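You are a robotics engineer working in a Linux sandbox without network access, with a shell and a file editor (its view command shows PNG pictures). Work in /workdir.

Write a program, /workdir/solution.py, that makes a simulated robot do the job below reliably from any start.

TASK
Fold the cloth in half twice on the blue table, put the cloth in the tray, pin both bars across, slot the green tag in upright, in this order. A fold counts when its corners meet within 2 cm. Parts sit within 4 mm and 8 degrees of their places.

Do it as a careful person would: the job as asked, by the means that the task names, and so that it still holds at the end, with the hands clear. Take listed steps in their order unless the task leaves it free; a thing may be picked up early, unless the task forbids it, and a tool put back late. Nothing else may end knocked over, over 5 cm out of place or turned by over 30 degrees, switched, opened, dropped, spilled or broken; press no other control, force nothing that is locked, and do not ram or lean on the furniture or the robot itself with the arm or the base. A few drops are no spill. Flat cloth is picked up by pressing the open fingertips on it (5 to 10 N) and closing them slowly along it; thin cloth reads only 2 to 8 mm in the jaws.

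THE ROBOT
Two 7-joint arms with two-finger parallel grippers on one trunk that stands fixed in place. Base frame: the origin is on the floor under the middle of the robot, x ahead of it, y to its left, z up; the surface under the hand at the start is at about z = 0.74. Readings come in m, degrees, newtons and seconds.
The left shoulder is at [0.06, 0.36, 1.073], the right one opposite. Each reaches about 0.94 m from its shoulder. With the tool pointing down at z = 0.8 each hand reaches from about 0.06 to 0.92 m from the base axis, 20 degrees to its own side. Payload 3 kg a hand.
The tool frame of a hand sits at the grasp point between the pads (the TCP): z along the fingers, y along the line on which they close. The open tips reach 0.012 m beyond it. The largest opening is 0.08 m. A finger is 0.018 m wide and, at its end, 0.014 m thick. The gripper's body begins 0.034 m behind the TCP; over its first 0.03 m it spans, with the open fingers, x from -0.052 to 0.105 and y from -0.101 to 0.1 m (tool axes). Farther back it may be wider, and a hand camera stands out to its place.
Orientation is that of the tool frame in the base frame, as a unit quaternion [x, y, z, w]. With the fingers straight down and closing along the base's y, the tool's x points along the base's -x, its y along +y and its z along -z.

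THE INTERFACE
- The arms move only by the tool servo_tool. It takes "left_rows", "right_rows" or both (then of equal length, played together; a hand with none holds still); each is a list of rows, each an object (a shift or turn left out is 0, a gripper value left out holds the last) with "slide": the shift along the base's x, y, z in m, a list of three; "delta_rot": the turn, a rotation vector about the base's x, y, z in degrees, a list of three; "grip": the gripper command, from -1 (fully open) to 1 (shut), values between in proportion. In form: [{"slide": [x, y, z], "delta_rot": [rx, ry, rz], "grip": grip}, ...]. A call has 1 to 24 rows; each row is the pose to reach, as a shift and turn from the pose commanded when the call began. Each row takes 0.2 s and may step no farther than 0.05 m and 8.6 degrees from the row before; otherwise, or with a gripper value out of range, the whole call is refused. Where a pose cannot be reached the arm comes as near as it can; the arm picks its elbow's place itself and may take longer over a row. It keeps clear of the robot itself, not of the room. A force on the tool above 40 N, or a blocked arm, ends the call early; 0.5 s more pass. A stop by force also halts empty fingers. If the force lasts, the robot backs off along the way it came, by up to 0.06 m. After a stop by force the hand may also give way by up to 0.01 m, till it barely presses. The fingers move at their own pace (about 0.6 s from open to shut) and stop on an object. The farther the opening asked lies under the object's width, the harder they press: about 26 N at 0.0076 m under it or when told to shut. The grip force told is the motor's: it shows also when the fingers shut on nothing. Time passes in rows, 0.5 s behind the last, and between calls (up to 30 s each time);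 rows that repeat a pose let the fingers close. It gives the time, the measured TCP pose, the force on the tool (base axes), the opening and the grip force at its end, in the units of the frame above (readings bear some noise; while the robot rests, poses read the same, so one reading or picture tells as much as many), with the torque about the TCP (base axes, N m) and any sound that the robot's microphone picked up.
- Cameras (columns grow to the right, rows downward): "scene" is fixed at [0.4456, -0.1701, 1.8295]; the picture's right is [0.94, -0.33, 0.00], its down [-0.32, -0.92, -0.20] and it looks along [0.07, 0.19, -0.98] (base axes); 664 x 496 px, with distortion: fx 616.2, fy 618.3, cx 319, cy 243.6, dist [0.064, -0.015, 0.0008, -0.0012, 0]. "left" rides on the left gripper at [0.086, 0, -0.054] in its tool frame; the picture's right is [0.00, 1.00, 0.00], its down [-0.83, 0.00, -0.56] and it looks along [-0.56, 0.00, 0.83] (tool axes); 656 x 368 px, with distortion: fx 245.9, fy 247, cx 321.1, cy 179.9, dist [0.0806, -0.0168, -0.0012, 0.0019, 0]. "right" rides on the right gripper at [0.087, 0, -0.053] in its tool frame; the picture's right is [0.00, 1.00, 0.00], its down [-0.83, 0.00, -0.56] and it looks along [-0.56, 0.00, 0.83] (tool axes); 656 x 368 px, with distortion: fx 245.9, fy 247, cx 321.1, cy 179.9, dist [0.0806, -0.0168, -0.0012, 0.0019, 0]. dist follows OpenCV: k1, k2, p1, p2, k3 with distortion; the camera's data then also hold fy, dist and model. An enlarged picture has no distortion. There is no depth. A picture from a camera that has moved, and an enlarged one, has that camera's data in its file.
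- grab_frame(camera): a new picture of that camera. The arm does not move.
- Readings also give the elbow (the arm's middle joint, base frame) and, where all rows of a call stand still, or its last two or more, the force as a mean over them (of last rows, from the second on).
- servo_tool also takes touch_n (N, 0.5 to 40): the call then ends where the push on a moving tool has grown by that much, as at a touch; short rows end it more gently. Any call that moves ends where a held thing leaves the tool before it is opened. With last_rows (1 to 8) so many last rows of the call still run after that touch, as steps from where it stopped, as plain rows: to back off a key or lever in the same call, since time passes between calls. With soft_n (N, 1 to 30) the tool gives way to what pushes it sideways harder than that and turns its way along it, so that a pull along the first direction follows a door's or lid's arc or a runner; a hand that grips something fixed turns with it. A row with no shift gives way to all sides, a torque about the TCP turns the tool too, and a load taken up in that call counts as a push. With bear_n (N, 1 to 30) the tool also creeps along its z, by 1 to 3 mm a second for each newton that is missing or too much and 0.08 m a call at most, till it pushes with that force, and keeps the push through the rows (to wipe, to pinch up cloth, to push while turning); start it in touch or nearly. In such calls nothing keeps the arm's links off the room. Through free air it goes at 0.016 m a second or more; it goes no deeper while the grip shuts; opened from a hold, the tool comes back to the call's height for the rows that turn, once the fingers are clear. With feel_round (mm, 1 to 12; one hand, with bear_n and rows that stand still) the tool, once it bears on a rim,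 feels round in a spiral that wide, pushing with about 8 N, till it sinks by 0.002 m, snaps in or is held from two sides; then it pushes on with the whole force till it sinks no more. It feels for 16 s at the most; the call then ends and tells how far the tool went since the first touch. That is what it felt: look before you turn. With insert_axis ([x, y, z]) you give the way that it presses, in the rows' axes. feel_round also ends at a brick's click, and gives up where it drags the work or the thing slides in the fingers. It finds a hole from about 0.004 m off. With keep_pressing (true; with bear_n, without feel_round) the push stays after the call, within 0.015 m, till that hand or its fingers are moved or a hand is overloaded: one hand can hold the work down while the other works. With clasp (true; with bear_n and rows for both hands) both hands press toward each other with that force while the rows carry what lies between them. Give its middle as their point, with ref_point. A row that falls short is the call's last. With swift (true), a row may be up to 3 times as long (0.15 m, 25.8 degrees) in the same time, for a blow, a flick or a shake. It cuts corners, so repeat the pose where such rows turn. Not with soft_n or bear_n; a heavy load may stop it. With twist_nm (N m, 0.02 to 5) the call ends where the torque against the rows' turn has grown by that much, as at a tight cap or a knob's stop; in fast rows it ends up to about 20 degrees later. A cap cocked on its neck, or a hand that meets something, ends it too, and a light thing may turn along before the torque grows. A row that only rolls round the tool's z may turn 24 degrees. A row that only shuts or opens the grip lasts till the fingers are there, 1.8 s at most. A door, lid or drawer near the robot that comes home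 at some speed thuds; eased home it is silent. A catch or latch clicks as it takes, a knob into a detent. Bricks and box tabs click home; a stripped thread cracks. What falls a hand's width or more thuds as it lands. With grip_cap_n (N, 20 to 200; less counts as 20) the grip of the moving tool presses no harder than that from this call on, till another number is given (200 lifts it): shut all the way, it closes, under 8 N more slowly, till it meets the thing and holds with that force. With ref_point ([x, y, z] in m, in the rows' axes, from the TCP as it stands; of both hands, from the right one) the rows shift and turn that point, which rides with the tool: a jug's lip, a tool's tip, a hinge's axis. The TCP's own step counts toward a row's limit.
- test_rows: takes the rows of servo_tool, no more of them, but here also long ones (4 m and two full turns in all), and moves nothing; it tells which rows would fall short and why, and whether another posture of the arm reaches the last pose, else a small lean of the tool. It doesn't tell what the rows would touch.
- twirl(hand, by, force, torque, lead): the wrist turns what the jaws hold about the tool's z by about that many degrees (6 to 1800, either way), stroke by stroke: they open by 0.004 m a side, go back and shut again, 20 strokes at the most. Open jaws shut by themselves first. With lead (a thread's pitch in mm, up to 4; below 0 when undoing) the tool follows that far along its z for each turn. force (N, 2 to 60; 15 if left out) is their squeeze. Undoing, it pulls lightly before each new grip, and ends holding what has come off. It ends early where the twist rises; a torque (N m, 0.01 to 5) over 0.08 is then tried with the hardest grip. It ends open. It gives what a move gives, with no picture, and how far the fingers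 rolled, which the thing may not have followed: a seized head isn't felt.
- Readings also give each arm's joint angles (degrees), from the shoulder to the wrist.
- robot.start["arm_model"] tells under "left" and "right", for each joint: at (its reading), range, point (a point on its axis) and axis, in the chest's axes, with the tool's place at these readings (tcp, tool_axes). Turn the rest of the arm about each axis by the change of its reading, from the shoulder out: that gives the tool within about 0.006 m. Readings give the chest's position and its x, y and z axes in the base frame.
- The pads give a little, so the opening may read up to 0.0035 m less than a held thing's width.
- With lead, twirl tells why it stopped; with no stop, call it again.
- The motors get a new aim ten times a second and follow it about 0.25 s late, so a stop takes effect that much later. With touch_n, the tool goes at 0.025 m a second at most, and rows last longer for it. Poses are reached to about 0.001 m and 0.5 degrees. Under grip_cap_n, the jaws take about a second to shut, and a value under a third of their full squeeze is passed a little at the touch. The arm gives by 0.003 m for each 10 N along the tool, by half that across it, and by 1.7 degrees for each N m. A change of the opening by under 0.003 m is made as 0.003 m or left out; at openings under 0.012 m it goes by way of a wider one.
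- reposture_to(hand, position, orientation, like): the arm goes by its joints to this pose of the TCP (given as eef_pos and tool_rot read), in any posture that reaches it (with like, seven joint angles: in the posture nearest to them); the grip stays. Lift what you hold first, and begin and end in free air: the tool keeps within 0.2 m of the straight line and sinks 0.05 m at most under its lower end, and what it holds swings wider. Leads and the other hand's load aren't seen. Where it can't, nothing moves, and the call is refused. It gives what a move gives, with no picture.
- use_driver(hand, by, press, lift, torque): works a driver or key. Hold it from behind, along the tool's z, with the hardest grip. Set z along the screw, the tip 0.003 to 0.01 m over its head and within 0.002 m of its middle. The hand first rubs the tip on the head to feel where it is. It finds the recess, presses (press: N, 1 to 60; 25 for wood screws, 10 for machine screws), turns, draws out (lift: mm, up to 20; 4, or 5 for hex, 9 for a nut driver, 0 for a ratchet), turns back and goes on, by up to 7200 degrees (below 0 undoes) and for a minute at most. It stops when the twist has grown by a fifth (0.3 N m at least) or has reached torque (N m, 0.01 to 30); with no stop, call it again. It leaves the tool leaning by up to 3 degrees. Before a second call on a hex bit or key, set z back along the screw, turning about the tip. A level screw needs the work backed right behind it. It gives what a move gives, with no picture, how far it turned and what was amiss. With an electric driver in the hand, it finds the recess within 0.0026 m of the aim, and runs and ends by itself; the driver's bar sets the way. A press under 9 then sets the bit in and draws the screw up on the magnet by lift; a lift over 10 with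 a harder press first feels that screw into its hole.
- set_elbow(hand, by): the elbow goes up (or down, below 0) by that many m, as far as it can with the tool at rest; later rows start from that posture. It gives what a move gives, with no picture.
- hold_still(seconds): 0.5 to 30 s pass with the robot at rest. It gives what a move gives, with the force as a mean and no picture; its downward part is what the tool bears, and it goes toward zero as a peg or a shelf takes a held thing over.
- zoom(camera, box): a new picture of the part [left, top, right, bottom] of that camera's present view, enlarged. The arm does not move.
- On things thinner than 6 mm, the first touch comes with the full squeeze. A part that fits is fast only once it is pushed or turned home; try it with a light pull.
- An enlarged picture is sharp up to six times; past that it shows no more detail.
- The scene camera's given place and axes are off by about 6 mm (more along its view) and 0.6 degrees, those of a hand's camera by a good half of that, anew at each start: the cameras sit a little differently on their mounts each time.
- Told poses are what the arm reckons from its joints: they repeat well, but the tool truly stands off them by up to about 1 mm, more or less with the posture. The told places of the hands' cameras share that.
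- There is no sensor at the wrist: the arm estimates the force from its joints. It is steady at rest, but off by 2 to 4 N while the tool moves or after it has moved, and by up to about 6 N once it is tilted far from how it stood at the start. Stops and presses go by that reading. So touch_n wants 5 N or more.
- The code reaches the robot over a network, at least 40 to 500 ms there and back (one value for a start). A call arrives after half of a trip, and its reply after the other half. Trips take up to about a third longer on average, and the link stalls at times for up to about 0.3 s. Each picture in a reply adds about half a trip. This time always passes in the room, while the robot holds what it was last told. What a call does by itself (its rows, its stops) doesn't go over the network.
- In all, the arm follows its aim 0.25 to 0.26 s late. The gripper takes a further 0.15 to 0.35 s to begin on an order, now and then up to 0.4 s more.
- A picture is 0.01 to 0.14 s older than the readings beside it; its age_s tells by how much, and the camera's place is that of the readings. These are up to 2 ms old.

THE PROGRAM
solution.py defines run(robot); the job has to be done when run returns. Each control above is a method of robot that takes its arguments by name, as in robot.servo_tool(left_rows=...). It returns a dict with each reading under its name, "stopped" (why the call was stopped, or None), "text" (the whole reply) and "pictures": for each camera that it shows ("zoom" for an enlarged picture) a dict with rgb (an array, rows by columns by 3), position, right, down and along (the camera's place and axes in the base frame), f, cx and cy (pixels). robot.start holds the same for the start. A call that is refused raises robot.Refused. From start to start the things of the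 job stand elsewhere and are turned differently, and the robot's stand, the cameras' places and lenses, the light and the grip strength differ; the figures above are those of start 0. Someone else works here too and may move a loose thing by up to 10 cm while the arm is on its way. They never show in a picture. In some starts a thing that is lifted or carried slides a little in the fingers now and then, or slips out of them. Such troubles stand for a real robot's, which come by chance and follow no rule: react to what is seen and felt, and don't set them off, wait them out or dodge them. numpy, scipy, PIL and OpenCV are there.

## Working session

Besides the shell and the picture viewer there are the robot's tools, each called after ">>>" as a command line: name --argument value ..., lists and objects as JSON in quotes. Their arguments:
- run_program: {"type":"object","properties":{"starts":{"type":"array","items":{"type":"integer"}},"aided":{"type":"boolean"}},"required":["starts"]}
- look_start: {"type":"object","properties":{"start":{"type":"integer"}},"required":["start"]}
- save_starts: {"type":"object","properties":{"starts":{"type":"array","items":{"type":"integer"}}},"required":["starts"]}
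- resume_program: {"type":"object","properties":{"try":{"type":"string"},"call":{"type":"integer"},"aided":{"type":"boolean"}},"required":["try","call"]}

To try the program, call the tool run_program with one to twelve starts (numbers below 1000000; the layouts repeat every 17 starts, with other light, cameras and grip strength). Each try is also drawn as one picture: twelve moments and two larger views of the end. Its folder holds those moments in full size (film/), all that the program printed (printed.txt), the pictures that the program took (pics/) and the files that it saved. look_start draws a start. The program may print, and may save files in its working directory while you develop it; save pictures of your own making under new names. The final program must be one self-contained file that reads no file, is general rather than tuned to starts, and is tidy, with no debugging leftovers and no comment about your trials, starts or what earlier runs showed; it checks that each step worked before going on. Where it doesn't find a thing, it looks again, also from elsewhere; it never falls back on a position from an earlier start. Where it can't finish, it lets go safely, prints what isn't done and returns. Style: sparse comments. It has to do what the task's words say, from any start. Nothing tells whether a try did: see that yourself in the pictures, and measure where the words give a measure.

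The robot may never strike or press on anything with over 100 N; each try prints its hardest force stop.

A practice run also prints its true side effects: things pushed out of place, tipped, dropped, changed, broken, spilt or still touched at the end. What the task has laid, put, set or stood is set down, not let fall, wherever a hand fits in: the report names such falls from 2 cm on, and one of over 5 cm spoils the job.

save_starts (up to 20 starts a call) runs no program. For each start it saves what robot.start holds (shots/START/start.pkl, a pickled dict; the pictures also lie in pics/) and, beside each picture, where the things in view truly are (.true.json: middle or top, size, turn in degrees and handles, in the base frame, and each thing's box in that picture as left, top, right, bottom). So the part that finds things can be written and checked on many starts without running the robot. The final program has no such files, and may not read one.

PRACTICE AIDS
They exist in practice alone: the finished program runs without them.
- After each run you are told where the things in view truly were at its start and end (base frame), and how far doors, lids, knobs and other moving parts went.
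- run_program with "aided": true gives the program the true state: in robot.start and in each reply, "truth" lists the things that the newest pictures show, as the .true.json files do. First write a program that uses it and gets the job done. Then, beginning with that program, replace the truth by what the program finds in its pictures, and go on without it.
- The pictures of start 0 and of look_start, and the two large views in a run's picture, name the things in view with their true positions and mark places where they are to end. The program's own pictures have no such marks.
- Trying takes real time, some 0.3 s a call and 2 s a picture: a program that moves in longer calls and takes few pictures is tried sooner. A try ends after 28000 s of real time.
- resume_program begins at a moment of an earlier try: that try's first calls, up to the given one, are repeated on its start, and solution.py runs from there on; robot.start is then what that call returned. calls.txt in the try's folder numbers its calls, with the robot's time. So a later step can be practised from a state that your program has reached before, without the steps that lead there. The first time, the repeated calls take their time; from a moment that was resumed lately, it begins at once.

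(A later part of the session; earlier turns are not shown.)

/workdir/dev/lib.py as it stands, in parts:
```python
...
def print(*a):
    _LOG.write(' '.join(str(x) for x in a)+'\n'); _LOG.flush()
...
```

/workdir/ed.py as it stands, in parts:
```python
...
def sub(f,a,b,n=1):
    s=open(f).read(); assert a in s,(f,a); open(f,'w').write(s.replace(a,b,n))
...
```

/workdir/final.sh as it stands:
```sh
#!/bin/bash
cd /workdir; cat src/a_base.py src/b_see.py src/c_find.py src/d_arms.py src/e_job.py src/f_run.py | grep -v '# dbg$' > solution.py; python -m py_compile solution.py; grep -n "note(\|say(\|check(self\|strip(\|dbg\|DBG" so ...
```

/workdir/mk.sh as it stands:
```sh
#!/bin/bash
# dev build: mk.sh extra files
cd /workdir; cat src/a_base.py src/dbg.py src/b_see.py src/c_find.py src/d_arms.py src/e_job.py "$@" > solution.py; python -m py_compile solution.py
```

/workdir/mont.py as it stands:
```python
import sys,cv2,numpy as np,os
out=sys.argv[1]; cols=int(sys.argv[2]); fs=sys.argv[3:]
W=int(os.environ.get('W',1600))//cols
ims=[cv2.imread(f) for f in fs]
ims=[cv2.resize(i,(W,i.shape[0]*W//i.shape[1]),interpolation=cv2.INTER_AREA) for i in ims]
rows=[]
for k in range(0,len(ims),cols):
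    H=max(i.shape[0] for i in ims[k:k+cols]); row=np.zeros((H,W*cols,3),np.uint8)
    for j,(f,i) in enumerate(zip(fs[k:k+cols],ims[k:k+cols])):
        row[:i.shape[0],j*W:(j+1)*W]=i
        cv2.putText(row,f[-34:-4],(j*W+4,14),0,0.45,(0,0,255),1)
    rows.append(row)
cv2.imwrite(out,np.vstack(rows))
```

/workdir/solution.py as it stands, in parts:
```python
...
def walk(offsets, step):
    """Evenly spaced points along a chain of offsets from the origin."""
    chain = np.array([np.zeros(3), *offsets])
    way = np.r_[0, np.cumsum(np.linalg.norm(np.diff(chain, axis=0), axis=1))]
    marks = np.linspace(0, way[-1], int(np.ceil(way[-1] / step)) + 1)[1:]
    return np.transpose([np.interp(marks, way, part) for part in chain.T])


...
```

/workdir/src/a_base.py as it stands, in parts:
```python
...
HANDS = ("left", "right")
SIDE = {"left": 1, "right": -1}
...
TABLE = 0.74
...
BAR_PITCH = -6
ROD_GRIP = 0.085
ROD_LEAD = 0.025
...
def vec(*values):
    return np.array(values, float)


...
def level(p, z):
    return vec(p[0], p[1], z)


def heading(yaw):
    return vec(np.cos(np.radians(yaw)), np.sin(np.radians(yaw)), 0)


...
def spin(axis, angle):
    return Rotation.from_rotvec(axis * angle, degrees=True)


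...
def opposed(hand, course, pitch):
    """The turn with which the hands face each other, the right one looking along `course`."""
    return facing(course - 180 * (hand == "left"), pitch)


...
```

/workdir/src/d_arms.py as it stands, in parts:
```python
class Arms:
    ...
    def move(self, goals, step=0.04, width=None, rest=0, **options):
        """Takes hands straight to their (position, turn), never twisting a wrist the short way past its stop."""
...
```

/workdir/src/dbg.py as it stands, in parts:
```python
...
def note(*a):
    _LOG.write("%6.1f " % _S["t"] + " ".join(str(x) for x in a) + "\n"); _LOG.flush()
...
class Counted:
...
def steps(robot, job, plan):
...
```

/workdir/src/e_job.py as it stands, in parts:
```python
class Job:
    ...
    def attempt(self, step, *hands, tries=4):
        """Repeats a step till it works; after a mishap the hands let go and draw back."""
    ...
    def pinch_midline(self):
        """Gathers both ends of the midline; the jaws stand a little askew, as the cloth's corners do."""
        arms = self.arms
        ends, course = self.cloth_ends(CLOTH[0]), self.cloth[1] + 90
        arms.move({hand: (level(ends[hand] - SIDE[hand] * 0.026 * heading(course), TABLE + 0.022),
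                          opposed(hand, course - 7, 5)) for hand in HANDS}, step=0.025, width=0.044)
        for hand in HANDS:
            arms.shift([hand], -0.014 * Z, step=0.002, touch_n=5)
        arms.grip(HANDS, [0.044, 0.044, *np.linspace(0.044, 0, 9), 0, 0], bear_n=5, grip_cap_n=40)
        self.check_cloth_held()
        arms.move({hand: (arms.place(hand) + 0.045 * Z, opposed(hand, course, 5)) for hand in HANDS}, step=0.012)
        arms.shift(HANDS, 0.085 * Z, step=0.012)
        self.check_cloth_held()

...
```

```bash
cd /workdir; ls runs/105_start120/*.png | tail -4; W=1400 python3 mont.py view/b.png 2 $(ls runs/105_start120/*.png | tail -4); grep -E "hole score" runs/105_start120/log.txt | tail -4
```

```text
runs/105_start120/019_r.png
runs/105_start120/020_r.png
runs/105_start120/021_r.png
runs/105_start120/film.png
 163.1   hole score 0.5
 170.7   hole score 0.15
 172.3   hole score 0.16
 174.7   hole score 0.15
```

View /workdir/view/b.png

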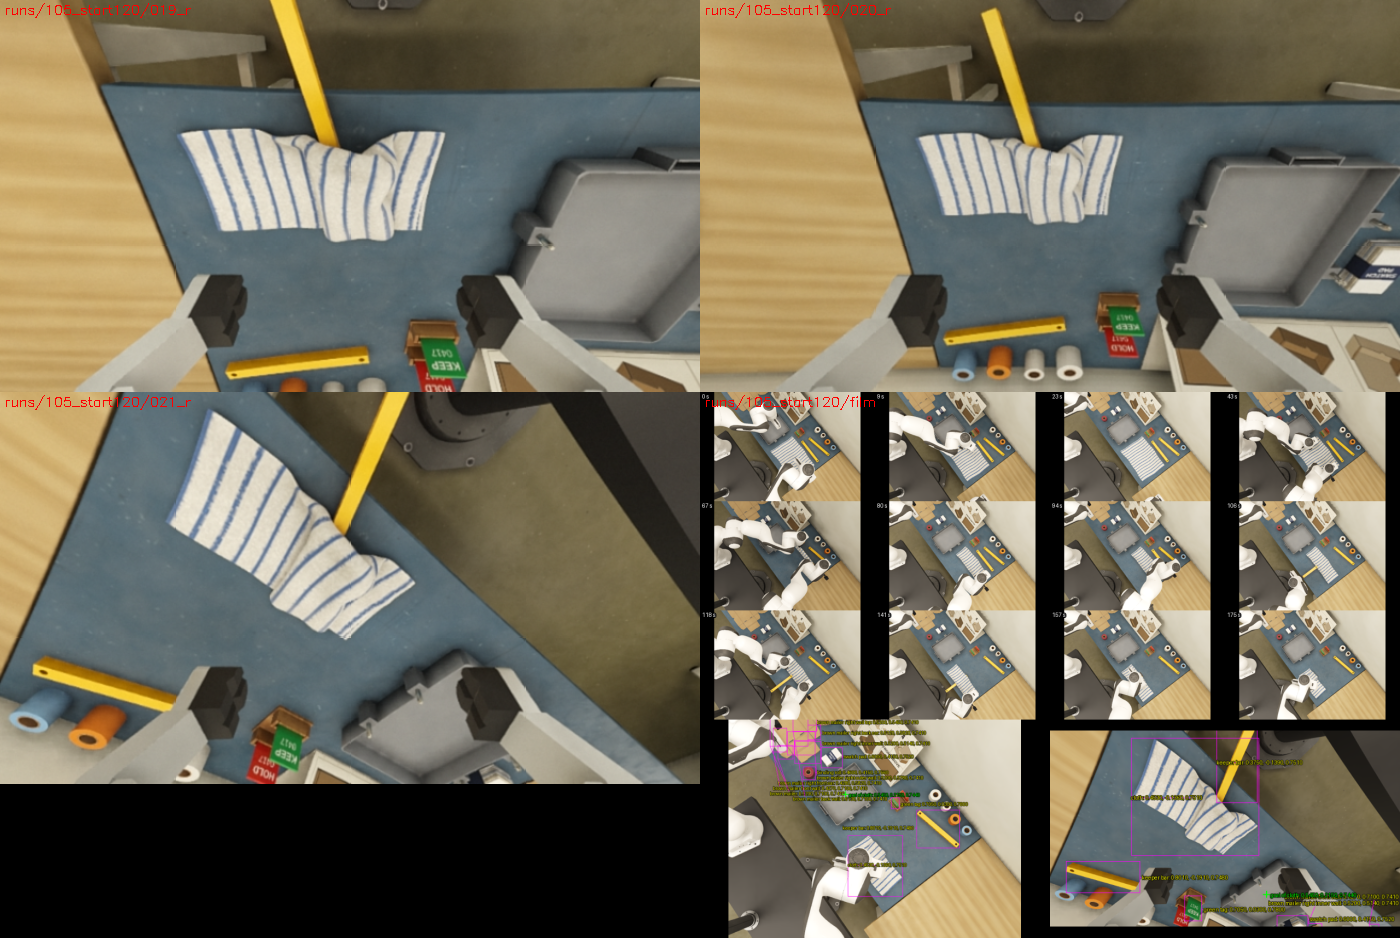

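```bash
cd /workdir; cat t_pairs.py; for b in 096 097 098 099 100 101; do python3 t_pairs.py $b | cut -c1-260; done
```

```text
import sys,glob,re,numpy as np
for pre in sys.argv[1:]:
  for d in sorted(glob.glob('runs/%s*'%pre)):
    out=[];dr=None;miss=None;sag=None;last=None
    try: L=open(d+'/log.txt').read().split('\n')
    except: continue
    for l in L:
        if 'REL draped' in l: dr=re.findall(r'[LR] \[([^\]]*)\]',l); dr=' '.join('%s,%s'%tuple(x.replace('.','').split()[:2]) for x in dr)
        if 'strip miss' in l: miss=l.split('[')[1].split(']')[0].split()[1]
        if 'REL sag' in l and sag is None: sag=l.split()[-1]
        m=re.search(r'REL (\w+) +x(.*)\| u(.*)\| L(.*)\| GAP (\d+)',l)
        if m:
            x,u,h=[np.array(g.split(),int) for g in m.groups()[1:4]]
            if m[1] in ('C','lifted') and max(h)>160: 
                s='%d/%d b(%d,%d) f(%d,%d)'%(h[2],h[1],h[1]-h[0],u[1]-u[0],h[2]-h[3],u[2]-u[3])
                if not out: s='[%s m%s s%s] '%(dr,miss,sag)+s
                if last=='C': out.pop()
                out.append('| '+s); last='C'
            if m[1]=='free' and last=='C':
                out.append('> b(%d,%d) f(%d,%d) o(%d,%d) G%s'%(x[0]-x[1],u[1]-u[0],x[3]-x[2],u[2]-u[3],(x[0]+x[1]-x[2]-x[3])/2,(u[0]+u[1]-u[2]-u[3])/2,m[5])); last='f'
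    if out: print(d[5:9]+d[14:],' '.join(out[:8]))
096_51 | [4,9 -3,8 m2.2 s1.0] 178/152 b(13,1) f(-2,-14) > b(8,1) f(2,-13) o(-4,9) G17 | 179/154 b(20,-10) f(-15,3) > b(13,-5) f(6,-8) o(-10,5) G20
096_52 | [4,12 -2,10 m-3.8 s0.5] 193/136 b(18,-1) f(-8,-8) > b(9,0) f(7,-12) o(-5,6) G14
096_53 | [3,10 -3,9 m1.9 s0.0] 178/151 b(16,-4) f(-4,-12)
096_54 | [3,13 2,12 m-1.9 s17.5] 178/152 b(16,-4) f(-7,-11) > b(12,-2) f(3,-14) o(-2,9) G18 | 180/153 b(18,-5) f(-9,-5) > b(5,-3) f(4,-9) o(1,6) G14
096_55 | [3,9 -4,8 m0.6 s-0.5] 176/152 b(16,0) f(-4,-13) > b(11,0) f(2,-14) o(-2,13) G21
096_57 | [4,10 -3,8 m-0.6 s1.0] 178/151 b(17,-4) f(-4,-13) > b(11,-2) f(2,-14) o(9,17) G30 | 178/152 b(21,-10) f(-16,3) > b(17,-6) f(-2,-2) o(-1,6) G18 | 178/152 b(21,-10) f(-16,4) > b(17,-7) f(-5,2) o(1,5) G18
096_58 | [4,9 -3,8 m2.2 s1.5] 178/153 b(16,-1) f(-4,-14) > b(-18,-1) f(3,-14) o(-10,6) G23 | 164/166 b(16,-8) f(-11,-6) > b(2,-1) f(0,-8) o(-7,11) G18 | 165/168 b(20,-13) f(-14,0)
096_59 | [3,10 -2,9 m-3.6 s1.0] 178/151 b(19,-3) f(-4,-11) > b(10,0) f(2,-11) o(0,4) G12 | 178/152 b(18,-4) f(-8,-9) > b(2,0) f(4,-10) o(7,6) G15
096_60 | [2,10 -3,9 m-0.7 s-0.5] 178/153 b(19,-8) f(-5,-9) > b(-29,3) f(5,-14) o(-7,-7) G34 | 179/153 b(19,-11) f(-13,2) > b(-13,-4) f(-2,-1) o(-23,0) G31 | 167/170 b(21,-15) f(-14,4) > b(11,-19) f(-3,1) o(-25,3) G33 | 165/168 b(21,-16) f(-14,4) > b(1,-14) f(-
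096_61 | [4,9 -3,8 m-2.6 s1.0] 178/152 b(21,-8) f(-5,-10) > b(4,0) f(3,-12) o(8,6) G17 | 178/152 b(19,-12) f(-13,0) > b(2,-6) f(2,-8) o(-6,0) G11
096_65 | [7,8 -3,8 m-1.2 s-1.0] 177/150 b(19,-5) f(-5,-10) > b(12,-3) f(3,-11) o(9,9) G24 | 178/151 b(20,-9) f(-15,4) > b(16,-5) f(-6,1) o(-7,4) G18 | 179/152 b(21,-8) f(-16,7) > b(17,-4) f(-8,-1) o(-4,-6) G19
096_66 | [4,9 -3,9 m0.6 s-0.5] 177/150 b(19,-5) f(-5,-10) > b(-3,5) f(5,-14) o(4,1) G15 | 177/150 b(18,-6) f(-11,-1) > b(10,-2) f(-2,-3) o(1,7) G12
097_70 | [3,10 -2,10 m1.6 s6.5] 195/139 b(17,-10) f(-10,-8) > b(14,-9) f(3,-11) o(-4,6) G17 | 208/123 b(18,-11) f(-14,0) > b(16,-11) f(-4,-2) o(6,5) G19 | 208/123 b(20,-14) f(-15,-1) > b(14,-13) f(-3,-4) o(3,-4) G19
097_72 | [4,9 -4,8 m0.2 s0.5] 193/137 b(21,-6) f(-5,-11) > b(16,-3) f(5,-15) o(12,13) G32 | 206/118 b(14,-1) f(-6,-10) > b(15,-1) f(10,-12) o(28,10) G44 | 236/91 b(17,3) f(-11,3) > b(11,4) f(7,-6) o(53,-18) G68
097_76 | [3,11 -2,10 m0.9 s0.0] 193/136 b(19,-5) f(-7,-9)
097_79 | [4,10 -4,9 m0.9 s-2.0] 193/134 b(18,-6) f(-6,-12) > b(14,0) f(6,-18) o(24,13) G41 | 192/136 b(19,-8) f(-14,2) > b(16,-7) f(5,-6) o(26,7) G40 | 208/121 b(23,-7) f(-17,12) > b(19,-6) f(-5,2) o(16,6) G30 | 209/121 b(17,-5) f(-9,-4) > b(15,-4) f(-2,-4) o(
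097_82 | [1,10 -2,9 m3.9 s10.0] 194/138 b(17,-7) f(-7,-11) > b(15,-6) f(5,-19) o(8,12) G31 | 195/139 b(20,-9) f(-14,-1) > b(18,-9) f(5,-7) o(2,9) G22 | 209/122 b(23,-13) f(-16,4) > b(21,-13) f(-8,1) o(2,4) G24 | 212/127 b(23,-16) f(-16,2) > b(18,-15) f(-7,-2) 
100_85 | [2,7 1,1 m2.1 s17.0] 192/138 b(11,13) f(-2,0) > b(6,10) f(6,-4) o(-5,-5) G14 | 194/140 b(18,3) f(-5,10) > b(16,4) f(6,0) o(-7,5) G20
100_87 | [0,7 -2,4 m-3.2 s-0.5] 208/122 b(17,4) f(-3,-3) > b(15,3) f(4,-3) o(14,3) G24 | 253/76 b(25,3) f(-1,21) > b(9,7) f(78,9) o(27,-1) G79 | 254/254 b(17,30) f(0,9)
100_88 | [0,8 -2,3 m-0.6 s0.0] 193/138 b(13,2) f(0,-12) > b(11,3) f(10,-16) o(-4,1) G19 | 192/136 b(17,-2) f(-10,-4) > b(15,-1) f(-1,-6) o(-7,2) G16
100_89 | [25,14 0,-3 m4.5 s0.0] 194/137 b(6,18) f(1,0) > b(-2,20) f(4,-2) o(-13,-1) G20 | 192/137 b(6,16) f(-1,6) > b(1,17) f(3,-2) o(-15,-11) G26 | 195/138 b(6,18) f(1,0) > b(1,18) f(4,-3) o(-13,-8) G25 | 195/139 b(7,19) f(1,0) > b(2,17) f(5,-4) o(-12,-7) G23
100_93 | [2,8 -2,7 m2.9 s18.0] 194/139 b(9,0) f(-2,-18) > b(4,-1) f(-1,-20) o(-2,7) G20 | 209/123 b(11,-1) f(-2,-16) > b(7,-1) f(3,-22) o(8,7) G23 | 209/123 b(16,-8) f(-6,-15) > b(10,-7) f(0,-22) o(5,-9) G24
100_94 | [-1,7 0,1 m-4. s0.0] 209/122 b(12,4) f(0,-11) > b(9,5) f(17,-13) o(5,3) G21 | 223/108 b(18,1) f(-7,4) > b(17,0) f(-2,0) o(18,-12) G31 | 238/91 b(21,2) f(-14,26) > b(20,3) f(20,-3) o(20,-3) G42
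100_95 | [2,7 -2,5 m-2.5 s-3.0] 191/134 b(11,2) f(-1,-13) > b(7,2) f(3,-14) o(0,2) G14 | 207/120 b(9,2) f(-2,-14) > b(3,2) f(2,-15) o(8,5) G17 | 206/119 b(9,-1) f(-5,-12) > b(5,-1) f(2,-13) o(8,7) G19
101_111 | [1,7 -1,3 m2.1 s22.0] 195/140 b(12,9) f(-2,-1) > b(8,10) f(5,-4) o(3,1) G13 | 181/157 b(13,13) f(-2,-9) > b(8,12) f(8,-9) o(2,5) G16
101_112 | [2,8 -1,4 m4. s15.5] 196/140 b(10,-1) f(-2,-16) > b(9,-1) f(1,-19) o(6,9) G22 | 208/122 b(9,-1) f(-4,-22) > b(2,-2) f(12,-33) o(57,33) G82 | 206/121 b(11,-3) f(-5,-20) > b(7,1) f(0,-24) o(21,6) G31 | 212/121 b(4,5) f(-1,-26) > b(2,1) f(11,-36) o(53,1
101_113 | [1,6 -2,3 m-2.2 s-1.0] 191/134 b(10,1) f(-2,-12) > b(7,1) f(3,-14) o(12,2) G19 | 206/120 b(6,4) f(-1,-18) > b(0,2) f(8,-21) o(21,19) G40 | 210/124 b(5,2) f(-1,-16) > b(1,1) f(7,-17) o(25,5) G32 | 209/125 b(3,1) f(-2,-18) > b(-3,3) f(6,-18) o(15,-6) G
101_114 | [1,9 -1,3 m-0.3 s9.5] 195/139 b(14,0) f(-2,-9) > b(11,4) f(7,-8) o(4,5) G15 | 211/125 b(4,10) f(6,-18) > b(0,9) f(5,-20) o(16,14) G35 | 207/121 b(3,9) f(4,-20) > b(0,10) f(11,-22) o(24,18) G46 | 208/122 b(4,12) f(5,-19) > b(-1,12) f(8,-20) o(26,24) G
101_115 | [1,7 -2,4 m3. s-2.0] 190/136 b(9,4) f(0,-14) > b(5,5) f(3,-18) o(2,4) G18 | 189/135 b(14,-1) f(-3,-13) > b(14,1) f(0,-16) o(17,1) G26 | 191/136 b(16,-4) f(-4,-13) > b(16,-3) f(1,-17) o(15,7) G30 | 192/136 b(15,-5) f(-10,-9) > b(14,-4) f(1,-11) o(31,1
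101_92 | [1,7 -1,2 m-4.9 s-1.0] 191/136 b(13,4) f(1,-10) > b(11,4) f(14,-15) o(9,7) G26 | 220/106 b(9,10) f(-2,-6) > b(-1,13) f(14,-14) o(27,23) G51 | 250/77 b(11,14) f(-3,-2) > b(1,12) f(18,-15) o(46,28) G71 | 266/61 b(16,11) f(-7,4) > b(9,11) f(18,-9) o(57,1
```

```bash
cd /workdir; cat ed.py; cp -r src src_bak9; python3 - <<'E'
from ed import *
sub(J,'''        arms.move({hand: (level(ends[hand] - SIDE[hand] * 0.026 * heading(course), TABLE + 0.022),
                          opposed(hand, course - 7, 5)) for hand in HANDS}, step=0.025, width=0.044)''','''        arms.move({hand: (level(ends[hand] + spin(Z, course).apply(vec(-SIDE[hand] * 0.026, -BEYOND[hand], 0)), TABLE + 0.022),
                          opposed(hand, course - ASKEW, 5)) for hand in HANDS}, step=0.025, width=0.044)''')
sub(A,"ROD_GRIP = 0.085","ASKEW = 7\nBEYOND = {'left': 0, 'right': 0}\nROD_GRIP = 0.085")
E
cat > dev/x2.py <<'E'


def variant():
    import os
    for i in range(100):
        try:
            os.close(os.open("/workdir/var/%d" % i, os.O_CREAT | os.O_EXCL)); return i
        except FileExistsError: pass
def run(robot):
    global ASKEW
    V = [(7,3,3),(7,5,5),(7,0,7.5),(3,3,3),(3,5,5),(3,0,7.5),(3,7.5,7.5),(7,7.5,0)]
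    v = V[variant() % len(V)]; ASKEW = v[0]; BEYOND.update(left=v[1] / 1000, right=v[2] / 1000)
    robot = Counted(robot); job = Job(robot); arms = job.arms
    note("REL VARIANT", v)
    A = lambda n, *h: (n, lambda: job.attempt(getattr(job, n), *h, tries=7))
    P = lambda n: (n, getattr(job, n))
    try:
        steps(robot, job, [P("prepare"), A("fold_lengthwise", *HANDS), P("hang_on_rod"), P("present_rod")])
    except Exception:
        import traceback; note("CRASH", traceback.format_exc()[-500:].replace("\n", " | "))
E
mkdir -p var; rm -f var/*; ./mk.sh dev/x2.py
```

```text
import re
def sub(f,a,b,n=1):
    s=open(f).read(); assert a in s,(f,a); open(f,'w').write(s.replace(a,b,n))
def method(f,name,new):
    s=open(f).read(); m=re.search(r'    def %s\(self.*?(?=\n    def |\n    # |\Z)'%name,s,re.S); assert m,name
    new=new.strip('\n')
    open(f,'w').write(s[:m.start()]+new+'\n'+s[m.end():] if new else s[:m.start()]+s[m.end()+1:])
def func(f,name,new):
    s=open(f).read(); m=re.search(r'^def %s\(.*?(?=\n\n\S|\Z)'%name,s,re.S|re.M); assert m,name
    new=new.strip('\n')
    open(f,'w').write(s[:m.start()]+new+'\n'+s[m.end():] if new else s[:m.start()]+s[m.end()+2:])
B,S,F,A,J,D=['/workdir/src/'+f for f in ('a_base.py','b_see.py','c_find.py','d_arms.py','e_job.py','dbg.py')]
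Traceback (most recent call last):
  File "<stdin>", line 5, in <module>
  File "/workdir/ed.py", line 3, in sub
    s=open(f).read(); assert a in s,(f,a); open(f,'w').write(s.replace(a,b,n))
                             ^^^^^^
AssertionError: ('/workdir/src/d_arms.py', 'ROD_GRIP = 0.085')
```

>>> run_program --starts '[17,18,20,21,23,24,27,34]' --aided true

```text
start 17: the program crashed; ended at 0 s after 0 calls; force stops 0; side effects: none; picture: runs/106_start17/film.png
truly, at the start (base frame, m): cloth middle [0.53, -0.129, 0.741], its own corners [[0.395, 0.058, 0.741], [0.396, -0.302, 0.742], [0.656, -0.311, 0.741], [0.655, 0.049, 0.741]], 100% lying open; blue table top [0.649, 0.315, 0.74], turned -90.0 degrees; tray top [0.545, 0.215, 0.744], turned -90.0 degrees; keeper bar middle [0.703, -0.179, 0.748], turned -86.0 degrees; keeper bar middle [0.805, -0.166, 0.748], turned -99.0 degrees; green tag middle [0.705, 0.03, 0.78], turned -90.0 degrees; tray middle [0.539, 0.215, 0.767], turned -90.0 degrees; leaflet middle [0.843, 0.325, 0.873], turned -90.0 degrees; red tag middle [0.765, 0.03, 0.78], turned -90.0 degrees; swatch pad middle [0.6, 0.415, 0.752], turned -180.0 degrees; label roll middle [0.898, -0.28, 0.76], turned 90.0 degrees; label roll middle [0.89, -0.205, 0.76], turned 90.0 degrees
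truly, at the end (base frame, m): cloth middle [0.53, -0.129, 0.741], its own corners [[0.395, 0.058, 0.741], [0.396, -0.302, 0.742], [0.656, -0.311, 0.741], [0.655, 0.049, 0.741]], 100% lying open; blue table top [0.649, 0.315, 0.74], turned -90.0 degrees; tray top [0.545, 0.215, 0.744], turned -90.0 degrees; keeper bar middle [0.703, -0.179, 0.748], turned -86.0 degrees; keeper bar middle [0.805, -0.166, 0.748], turned -99.0 degrees; green tag middle [0.705, 0.03, 0.78], turned -90.0 degrees; tray middle [0.539, 0.215, 0.767], turned -90.0 degrees; leaflet middle [0.843, 0.325, 0.873], turned -90.0 degrees; red tag middle [0.765, 0.03, 0.78], turned -90.0 degrees; swatch pad middle [0.6, 0.415, 0.752], turned -180.0 degrees; label roll middle [0.898, -0.28, 0.76], turned 90.0 degrees; label roll middle [0.89, -0.205, 0.76], turned 90.0 degrees
Traceback (most recent call last):
  File "solution.py", line 1534, in run
    v = V[variant() % len(V)]; ASKEW = v[0]; BEYOND.update(left=v[1] / 1000, right=v[2] / 1000)
                                             ^^^^^^
NameError: name 'BEYOND' is not defined

start 18: the program crashed; ended at 0 s after 0 calls; force stops 0; side effects: none; picture: runs/106_start18/film.png
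truly, at the start (base frame, m): cloth middle [0.53, -0.129, 0.741], its own corners [[0.395, 0.058, 0.741], [0.396, -0.302, 0.742], [0.656, -0.311, 0.741], [0.655, 0.049, 0.741]], 100% lying open; blue table top [0.649, 0.315, 0.74], turned -90.0 degrees; tray top [0.545, 0.215, 0.744], turned -90.0 degrees; keeper bar middle [0.702, -0.175, 0.748], turned -90.0 degrees; keeper bar middle [0.801, -0.191, 0.748], turned -79.0 degrees; green tag middle [0.705, 0.03, 0.78], turned -90.0 degrees; tray middle [0.539, 0.215, 0.767], turned -90.0 degrees; binding roll middle [0.46, 0.415, 0.756], turned 90.0 degrees; swatch pad middle [0.6, 0.415, 0.752], turned -180.0 degrees; brown mailer right inner wall middle [0.52, 0.514, 0.741], turned to 0.0 degrees (shut 90.0, open 0.0); red tag middle [0.765, 0.03, 0.78], turned -90.0 degrees; leaflet middle [0.843, 0.325, 0.873], turned -90.0 degrees; label roll middle [0.898, -0.28, 0.76], turned 90.0 degrees; brown mailer right wall top middle [0.52, 0.545, 0.741], turned to 0.0 degrees (shut 90.0, open 0.0); label roll middle [0.89, -0.205, 0.76], turned 90.0 degrees; brown mailer right outer wall middle [0.52, 0.578, 0.741], turned to 0.0 degrees (shut 90.0, open 0.0)
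truly, at the end (base frame, m): cloth middle [0.53, -0.129, 0.741], its own corners [[0.395, 0.058, 0.741], [0.396, -0.302, 0.742], [0.656, -0.311, 0.741], [0.655, 0.049, 0.741]], 100% lying open; blue table top [0.649, 0.315, 0.74], turned -90.0 degrees; tray top [0.545, 0.215, 0.744], turned -90.0 degrees; keeper bar middle [0.702, -0.175, 0.748], turned -90.0 degrees; keeper bar middle [0.801, -0.191, 0.748], turned -79.0 degrees; green tag middle [0.705, 0.03, 0.78], turned -90.0 degrees; tray middle [0.539, 0.215, 0.767], turned -90.0 degrees; binding roll middle [0.46, 0.415, 0.756], turned 90.0 degrees; swatch pad middle [0.6, 0.415, 0.752], turned -180.0 degrees; brown mailer right inner wall middle [0.52, 0.514, 0.741], turned to 0.0 degrees (shut 90.0, open 0.0); red tag middle [0.765, 0.03, 0.78], turned -90.0 degrees; leaflet middle [0.843, 0.325, 0.873], turned -90.0 degrees; label roll middle [0.898, -0.28, 0.76], turned 90.0 degrees; brown mailer right wall top middle [0.52, 0.545, 0.741], turned to 0.0 degrees (shut 90.0, open 0.0); label roll middle [0.89, -0.205, 0.76], turned 90.0 degrees; brown mailer right outer wall middle [0.52, 0.578, 0.741], turned to 0.0 degrees (shut 90.0, open 0.0)
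truly, parts that move: brown mailer right inner wall turns from 90 (shut) to 0 (open) degrees: 0 at the start, 0 to 0 on the way, 0 at the end; brown mailer right wall top turns from 90 (shut) to 0 (open) degrees: 0 at the start, 0 to 0 on the way, 0 at the end; brown mailer right outer wall turns from 90 (shut) to 0 (open) degrees: 0 at the start, 0 to 0 on the way, 0 at the end
Traceback (most recent call last):
  File "solution.py", line 1534, in run
    v = V[variant() % len(V)]; ASKEW = v[0]; BEYOND.update(left=v[1] / 1000, right=v[2] / 1000)
                                             ^^^^^^
NameError: name 'BEYOND' is not defined

start 20: the program crashed; ended at 0 s after 0 calls; force stops 0; side effects: none; picture: runs/106_start20/film.png
truly, at the start (base frame, m): cloth middle [0.554, -0.097, 0.741], its own corners [[0.432, 0.098, 0.741], [0.409, -0.261, 0.742], [0.667, -0.287, 0.741], [0.691, 0.072, 0.741]], 100% lying open; blue table top [0.699, 0.365, 0.74], turned -90.0 degrees; tray top [0.595, 0.265, 0.744], turned -90.0 degrees; keeper bar middle [0.845, -0.051, 0.748], turned 90.0 degrees; keeper bar middle [0.786, -0.096, 0.748], turned -88.0 degrees; green tag middle [0.755, 0.08, 0.78], turned -90.0 degrees; tray middle [0.589, 0.265, 0.767], turned -90.0 degrees; binding roll middle [0.51, 0.465, 0.756], turned 90.0 degrees
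truly, at the end (base frame, m): cloth middle [0.554, -0.097, 0.741], its own corners [[0.432, 0.098, 0.741], [0.409, -0.261, 0.742], [0.667, -0.287, 0.741], [0.691, 0.072, 0.741]], 100% lying open; blue table top [0.699, 0.365, 0.74], turned -90.0 degrees; tray top [0.595, 0.265, 0.744], turned -90.0 degrees; keeper bar middle [0.845, -0.051, 0.748], turned 90.0 degrees; keeper bar middle [0.786, -0.096, 0.748], turned -88.0 degrees; green tag middle [0.755, 0.08, 0.78], turned -90.0 degrees; tray middle [0.589, 0.265, 0.767], turned -90.0 degrees; binding roll middle [0.51, 0.465, 0.756], turned 90.0 degrees
Traceback (most recent call last):
  File "solution.py", line 1534, in run
    v = V[variant() % len(V)]; ASKEW = v[0]; BEYOND.update(left=v[1] / 1000, right=v[2] / 1000)
                                             ^^^^^^
NameError: name 'BEYOND' is not defined

start 21: the program crashed; ended at 0 s after 0 calls; force stops 0; side effects: none; picture: runs/106_start21/film.png
truly, at the start (base frame, m): cloth middle [0.523, -0.036, 0.741], its own corners [[0.398, 0.158, 0.741], [0.38, -0.202, 0.742], [0.639, -0.224, 0.741], [0.657, 0.135, 0.741]], 100% lying open; blue table top [0.649, 0.415, 0.74], turned -90.0 degrees; tray top [0.545, 0.315, 0.744], turned -90.0 degrees; keeper bar middle [0.705, -0.045, 0.748], turned -92.0 degrees; keeper bar middle [0.76, -0.064, 0.748], turned -92.0 degrees; green tag middle [0.705, 0.13, 0.78], turned -90.0 degrees; tray middle [0.539, 0.315, 0.767], turned -90.0 degrees; red tag middle [0.765, 0.13, 0.78], turned -90.0 degrees; binding roll middle [0.46, 0.515, 0.756], turned 90.0 degrees; swatch pad middle [0.6, 0.515, 0.752], turned -180.0 degrees; leaflet middle [0.843, 0.425, 0.873], turned -90.0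 degrees
truly, at the end (base frame, m): cloth middle [0.523, -0.036, 0.741], its own corners [[0.398, 0.158, 0.741], [0.38, -0.202, 0.742], [0.639, -0.224, 0.741], [0.657, 0.135, 0.741]], 100% lying open; blue table top [0.649, 0.415, 0.74], turned -90.0 degrees; tray top [0.545, 0.315, 0.744], turned -90.0 degrees; keeper bar middle [0.705, -0.045, 0.748], turned -92.0 degrees; keeper bar middle [0.76, -0.064, 0.748], turned -92.0 degrees; green tag middle [0.705, 0.13, 0.78], turned -90.0 degrees; tray middle [0.539, 0.315, 0.767], turned -90.0 degrees; red tag middle [0.765, 0.13, 0.78], turned -90.0 degrees; binding roll middle [0.46, 0.515, 0.756], turned 90.0 degrees; swatch pad middle [0.6, 0.515, 0.752], turned -180.0 degrees; leaflet middle [0.843, 0.425, 0.873], turned -90.0 degrees
Traceback (most recent call last):
  File "solution.py", line 1534, in run
    v = V[variant() % len(V)]; ASKEW = v[0]; BEYOND.update(left=v[1] / 1000, right=v[2] / 1000)
                                             ^^^^^^
NameError: name 'BEYOND' is not defined

start 23: the program crashed; ended at 0 s after 0 calls; force stops 0; side effects: none; picture: runs/106_start23/film.png
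truly, at the start (base frame, m): cloth middle [0.506, -0.116, 0.741], its own corners [[0.37, 0.07, 0.741], [0.373, -0.29, 0.742], [0.633, -0.297, 0.741], [0.63, 0.062, 0.741]], 100% lying open; blue table top [0.649, 0.315, 0.74], turned -90.0 degrees; tray top [0.545, 0.215, 0.744], turned -90.0 degrees; keeper bar middle [0.694, -0.161, 0.748], turned -91.0 degrees; keeper bar middle [0.815, -0.198, 0.748], turned -94.0 degrees; green tag middle [0.705, 0.03, 0.78], turned -90.0 degrees; tray middle [0.539, 0.215, 0.767], turned -90.0 degrees; swatch pad middle [0.6, 0.415, 0.752], turned -180.0 degrees; binding roll middle [0.46, 0.415, 0.756], turned 90.0 degrees; leaflet middle [0.843, 0.325, 0.873], turned -90.0 degrees; red tag middle [0.765, 0.03, 0.78], turned -90.0 degrees; brown mailer right inner wall middle [0.52, 0.514, 0.741], turned to 0.0 degrees (shut 90.0, open 0.0); label roll middle [0.898, -0.28, 0.76], turned 90.0 degrees; label roll middle [0.89, -0.205, 0.76], turned 90.0 degrees; brown mailer right wall top middle [0.52, 0.545, 0.741], turned to 0.0 degrees (shut 90.0, open 0.0); label roll middle [0.898, -0.13, 0.76], turned 90.0 degrees
truly, at the end (base frame, m): cloth middle [0.506, -0.116, 0.741], its own corners [[0.37, 0.07, 0.741], [0.373, -0.29, 0.742], [0.633, -0.297, 0.741], [0.63, 0.062, 0.741]], 100% lying open; blue table top [0.649, 0.315, 0.74], turned -90.0 degrees; tray top [0.545, 0.215, 0.744], turned -90.0 degrees; keeper bar middle [0.694, -0.161, 0.748], turned -91.0 degrees; keeper bar middle [0.815, -0.198, 0.748], turned -94.0 degrees; green tag middle [0.705, 0.03, 0.78], turned -90.0 degrees; tray middle [0.539, 0.215, 0.767], turned -90.0 degrees; swatch pad middle [0.6, 0.415, 0.752], turned -180.0 degrees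; binding roll middle [0.46, 0.415, 0.756], turned 90.0 degrees; leaflet middle [0.843, 0.325, 0.873], turned -90.0 degrees; red tag middle [0.765, 0.03, 0.78], turned -90.0 degrees; brown mailer right inner wall middle [0.52, 0.514, 0.741], turned to 0.0 degrees (shut 90.0, open 0.0); label roll middle [0.898, -0.28, 0.76], turned 90.0 degrees; label roll middle [0.89, -0.205, 0.76], turned 90.0 degrees; brown mailer right wall top middle [0.52, 0.545, 0.741], turned to 0.0 degrees (shut 90.0, open 0.0); label roll middle [0.898, -0.13, 0.76], turned 90.0 degrees
truly, parts that move: brown mailer right inner wall turns from 90 (shut) to 0 (open) degrees: 0 at the start, 0 to 0 on the way, 0 at the end; brown mailer right wall top turns from 90 (shut) to 0 (open) degrees: 0 at the start, 0 to 0 on the way, 0 at the end
Traceback (most recent call last):
  File "solution.py", line 1534, in run
    v = V[variant() % len(V)]; ASKEW = v[0]; BEYOND.update(left=v[1] / 1000, right=v[2] / 1000)
                                             ^^^^^^
NameError: name 'BEYOND' is not defined

start 24: the program crashed; ended at 0 s after 0 calls; force stops 0; side effects: none; picture: runs/106_start24/film.png
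truly, at the start (base frame, m): cloth middle [0.512, -0.065, 0.741], its own corners [[0.366, 0.113, 0.741], [0.389, -0.246, 0.742], [0.649, -0.238, 0.741], [0.626, 0.12, 0.741]], 100% lying open; blue table top [0.649, 0.365, 0.74], turned -90.0 degrees; tray top [0.545, 0.265, 0.744], turned -90.0 degrees; keeper bar middle [0.821, -0.1, 0.748], turned -89.0 degrees; keeper bar middle [0.696, -0.148, 0.748], turned -88.0 degrees; green tag middle [0.705, 0.08, 0.78], turned -90.0 degrees; tray middle [0.539, 0.265, 0.767], turned -90.0 degrees; binding roll middle [0.46, 0.465, 0.756], turned 90.0 degrees; swatch pad middle [0.6, 0.465, 0.752], turned -180.0 degrees; leaflet middle [0.843, 0.375, 0.873], turned -90.0 degrees; brown mailer right inner wall middle [0.52, 0.564, 0.741], turned to 0.0 degrees (shut 90.0, open 0.0); red tag middle [0.765, 0.08, 0.78], turned -90.0 degrees; brown mailer right wall top middle [0.52, 0.595, 0.741], turned to 0.0 degrees (shut 90.0, open 0.0)
truly, at the end (base frame, m): cloth middle [0.512, -0.065, 0.741], its own corners [[0.366, 0.113, 0.741], [0.389, -0.246, 0.742], [0.649, -0.238, 0.741], [0.626, 0.12, 0.741]], 100% lying open; blue table top [0.649, 0.365, 0.74], turned -90.0 degrees; tray top [0.545, 0.265, 0.744], turned -90.0 degrees; keeper bar middle [0.821, -0.1, 0.748], turned -89.0 degrees; keeper bar middle [0.696, -0.148, 0.748], turned -88.0 degrees; green tag middle [0.705, 0.08, 0.78], turned -90.0 degrees; tray middle [0.539, 0.265, 0.767], turned -90.0 degrees; binding roll middle [0.46, 0.465, 0.756], turned 90.0 degrees; swatch pad middle [0.6, 0.465, 0.752], turned -180.0 degrees; leaflet middle [0.843, 0.375, 0.873], turned -90.0 degrees; brown mailer right inner wall middle [0.52, 0.564, 0.741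], turned to 0.0 degrees (shut 90.0, open 0.0); red tag middle [0.765, 0.08, 0.78], turned -90.0 degrees; brown mailer right wall top middle [0.52, 0.595, 0.741], turned to 0.0 degrees (shut 90.0, open 0.0)
truly, parts that move: brown mailer right inner wall turns from 90 (shut) to 0 (open) degrees: 0 at the start, 0 to 0 on the way, 0 at the end; brown mailer right wall top turns from 90 (shut) to 0 (open) degrees: 0 at the start, 0 to 0 on the way, 0 at the end
Traceback (most recent call last):
  File "solution.py", line 1534, in run
    v = V[variant() % len(V)]; ASKEW = v[0]; BEYOND.update(left=v[1] / 1000, right=v[2] / 1000)
                                             ^^^^^^
NameError: name 'BEYOND' is not defined

start 27: the program crashed; ended at 0 s after 0 calls; force stops 0; side effects: none; picture: runs/106_start27/film.png
truly, at the start (base frame, m): cloth middle [0.568, -0.076, 0.741], its own corners [[0.423, 0.103, 0.741], [0.443, -0.256, 0.742], [0.704, -0.25, 0.741], [0.684, 0.108, 0.741]], 100% lying open; blue table top [0.699, 0.365, 0.74], turned -90.0 degrees; tray top [0.595, 0.265, 0.744], turned -90.0 degrees; keeper bar middle [0.739, -0.153, 0.748], turned -88.0 degrees; keeper bar middle [0.849, -0.006, 0.748], turned -92.0 degrees; green tag middle [0.755, 0.08, 0.78], turned -90.0 degrees; tray middle [0.589, 0.265, 0.767], turned -90.0 degrees; binding roll middle [0.51, 0.465, 0.756], turned 90.0 degrees; swatch pad middle [0.65, 0.465, 0.752], turned -180.0 degrees; leaflet middle [0.893, 0.375, 0.873], turned -90.0 degrees; red tag middle [0.815, 0.08, 0.78], turned -90.0 degrees; brown mailer right inner wall middle [0.57, 0.564, 0.741], turned to 0.0 degrees (shut 90.0, open 0.0); label roll middle [0.94, -0.155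, 0.76], turned 90.0 degrees; label roll middle [0.948, -0.23, 0.76], turned 90.0 degrees; brown mailer right wall top middle [0.57, 0.595, 0.741], turned to 0.0 degrees (shut 90.0, open 0.0); label roll middle [0.948, -0.08, 0.76], turned 90.0 degrees
truly, at the end (base frame, m): cloth middle [0.568, -0.076, 0.741], its own corners [[0.423, 0.103, 0.741], [0.443, -0.256, 0.742], [0.704, -0.25, 0.741], [0.684, 0.108, 0.741]], 100% lying open; blue table top [0.699, 0.365, 0.74], turned -90.0 degrees; tray top [0.595, 0.265, 0.744], turned -90.0 degrees; keeper bar middle [0.739, -0.153, 0.748], turned -88.0 degrees; keeper bar middle [0.849, -0.006, 0.748], turned -92.0 degrees; green tag middle [0.755, 0.08, 0.78], turned -90.0 degrees; tray middle [0.589, 0.265, 0.767], turned -90.0 degrees; binding roll middle [0.51, 0.465, 0.756], turned 90.0 degrees; swatch pad middle [0.65, 0.465, 0.752], turned -180.0 degrees; leaflet middle [0.893, 0.375, 0.873], turned -90.0 degrees; red tag middle [0.815, 0.08, 0.78], turned -90.0 degrees; brown mailer right inner wall middle [0.57, 0.564, 0.741], turned to 0.0 degrees (shut 90.0, open 0.0); label roll middle [0.94, -0.155, 0.76], turned 90.0 degrees; label roll middle [0.948, -0.23, 0.76], turned 90.0 degrees; brown mailer right wall top middle [0.57, 0.595, 0.741], turned to 0.0 degrees (shut 90.0, open 0.0); label roll middle [0.948, -0.08, 0.76], turned 90.0 degrees
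truly, parts that move: brown mailer right inner wall turns from 90 (shut) to 0 (open) degrees: 0 at the start, 0 to 0 on the way, 0 at the end; brown mailer right wall top turns from 90 (shut) to 0 (open) degrees: 0 at the start, 0 to 0 on the way, 0 at the end
Traceback (most recent call last):
  File "solution.py", line 1534, in run
    v = V[variant() % len(V)]; ASKEW = v[0]; BEYOND.update(left=v[1] / 1000, right=v[2] / 1000)
                                             ^^^^^^
NameError: name 'BEYOND' is not defined

start 34: the program crashed; ended at 0 s after 0 calls; force stops 0; side effects: none; picture: runs/106_start34/film.png
truly, at the start (base frame, m): cloth middle [0.53, -0.129, 0.741], its own corners [[0.395, 0.058, 0.741], [0.396, -0.302, 0.742], [0.656, -0.311, 0.741], [0.655, 0.049, 0.741]], 100% lying open; blue table top [0.649, 0.315, 0.74], turned -90.0 degrees; tray top [0.545, 0.215, 0.744], turned -90.0 degrees; keeper bar middle [0.703, -0.179, 0.748], turned -86.0 degrees; keeper bar middle [0.805, -0.166, 0.748], turned -99.0 degrees; green tag middle [0.705, 0.03, 0.78], turned -90.0 degrees; tray middle [0.539, 0.215, 0.767], turned -90.0 degrees; binding roll middle [0.46, 0.415, 0.756], turned 90.0 degrees; swatch pad middle [0.6, 0.415, 0.752], turned -180.0 degrees; red tag middle [0.765, 0.03, 0.78], turned -90.0 degrees; leaflet middle [0.843, 0.325, 0.873], turned -90.0 degrees; brown mailer right inner wall middle [0.52, 0.514, 0.741], turned to 0.0 degrees (shut 90.0, open 0.0)
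truly, at the end (base frame, m): cloth middle [0.53, -0.129, 0.741], its own corners [[0.395, 0.058, 0.741], [0.396, -0.302, 0.742], [0.656, -0.311, 0.741], [0.655, 0.049, 0.741]], 100% lying open; blue table top [0.649, 0.315, 0.74], turned -90.0 degrees; tray top [0.545, 0.215, 0.744], turned -90.0 degrees; keeper bar middle [0.703, -0.179, 0.748], turned -86.0 degrees; keeper bar middle [0.805, -0.166, 0.748], turned -99.0 degrees; green tag middle [0.705, 0.03, 0.78], turned -90.0 degrees; tray middle [0.539, 0.215, 0.767], turned -90.0 degrees; binding roll middle [0.46, 0.415, 0.756], turned 90.0 degrees; swatch pad middle [0.6, 0.415, 0.752], turned -180.0 degrees; red tag middle [0.765, 0.03, 0.78], turned -90.0 degrees; leaflet middle [0.843, 0.325, 0.873], turned -90.0 degrees; brown mailer right inner wall middle [0.52, 0.514, 0.741], turned to 0.0 degrees (shut 90.0, open 0.0)
truly, parts that move: brown mailer right inner wall turns from 90 (shut) to 0 (open) degrees: 0 at the start, 0 to 0 on the way, 0 at the end
Traceback (most recent call last):
  File "solution.py", line 1534, in run
    v = V[variant() % len(V)]; ASKEW = v[0]; BEYOND.update(left=v[1] / 1000, right=v[2] / 1000)
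                                             ^^^^^^
NameError: name 'BEYOND' is not defined
```

```bash
cd /workdir; python3 - <<'E'
from ed import *
sub(B,"ROD_GRIP = 0.085","ASKEW = 7\nBEYOND = {'left': 0, 'right': 0}\nROD_GRIP = 0.085")
E
cat > undefined.py <<'E'
import ast, builtins, sys
src=open('solution.py').read(); t=ast.parse(src)
defined=set(dir(builtins)); used={}
for n in ast.walk(t):
    if isinstance(n,(ast.FunctionDef,ast.ClassDef)): defined.add(n.name)
    elif isinstance(n,ast.Name):
        if isinstance(n.ctx,ast.Store): defined.add(n.id)
        else: used[n.id]=n.lineno
    elif isinstance(n,ast.arg): defined.add(n.arg)
    elif isinstance(n,(ast.Import,ast.ImportFrom)): defined|={(a.asname or a.name).split('.')[0] for a in n.names}
    elif isinstance(n,ast.ExceptHandler) and n.name: defined.add(n.name)
print("undefined:",{k:v for k,v in used.items() if k not in defined})
attrs={n.attr for n in ast.walk(t) if isinstance(n,ast.Attribute)}
meths={n.name for c in t.body if isinstance(c,ast.ClassDef) for n in c.body if isinstance(n,ast.FunctionDef)}
stored={n.attr for n in ast.walk(t) if isinstance(n,ast.Attribute) and isinstance(n.ctx,ast.Store)}
print("unknown attrs:",{n.attr for n in ast.walk(t) if isinstance(n,ast.Attribute) and isinstance(n.value,(ast.Name,ast.Attribute)) and (getattr(n.value,'id',None) in('self','arms','job') or getattr(n.value,'attr',None)=='arms') and n.attr not in meths|stored|{'__dict__'}})
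if len(sys.argv)>1:
    top={n.name for n in t.body if isinstance(n,(ast.FunctionDef,ast.ClassDef))}|{x.id for n in t.body if isinstance(n,ast.Assign) for x in ast.walk(n.targets[0]) if isinstance(x,ast.Name)}
    print("unused:",[k for k in top if k not in used],[m for m in meths if m not in attrs and not m.startswith('__')])
E
echo 'python3 undefined.py' >> mk.sh; echo 'python3 undefined.py all' >> final.sh; rm -f var/*; ./mk.sh dev/x2.py; rm -rf runs/106*/log.txt
```

```text
undefined: {}
unknown attrs: set()
```

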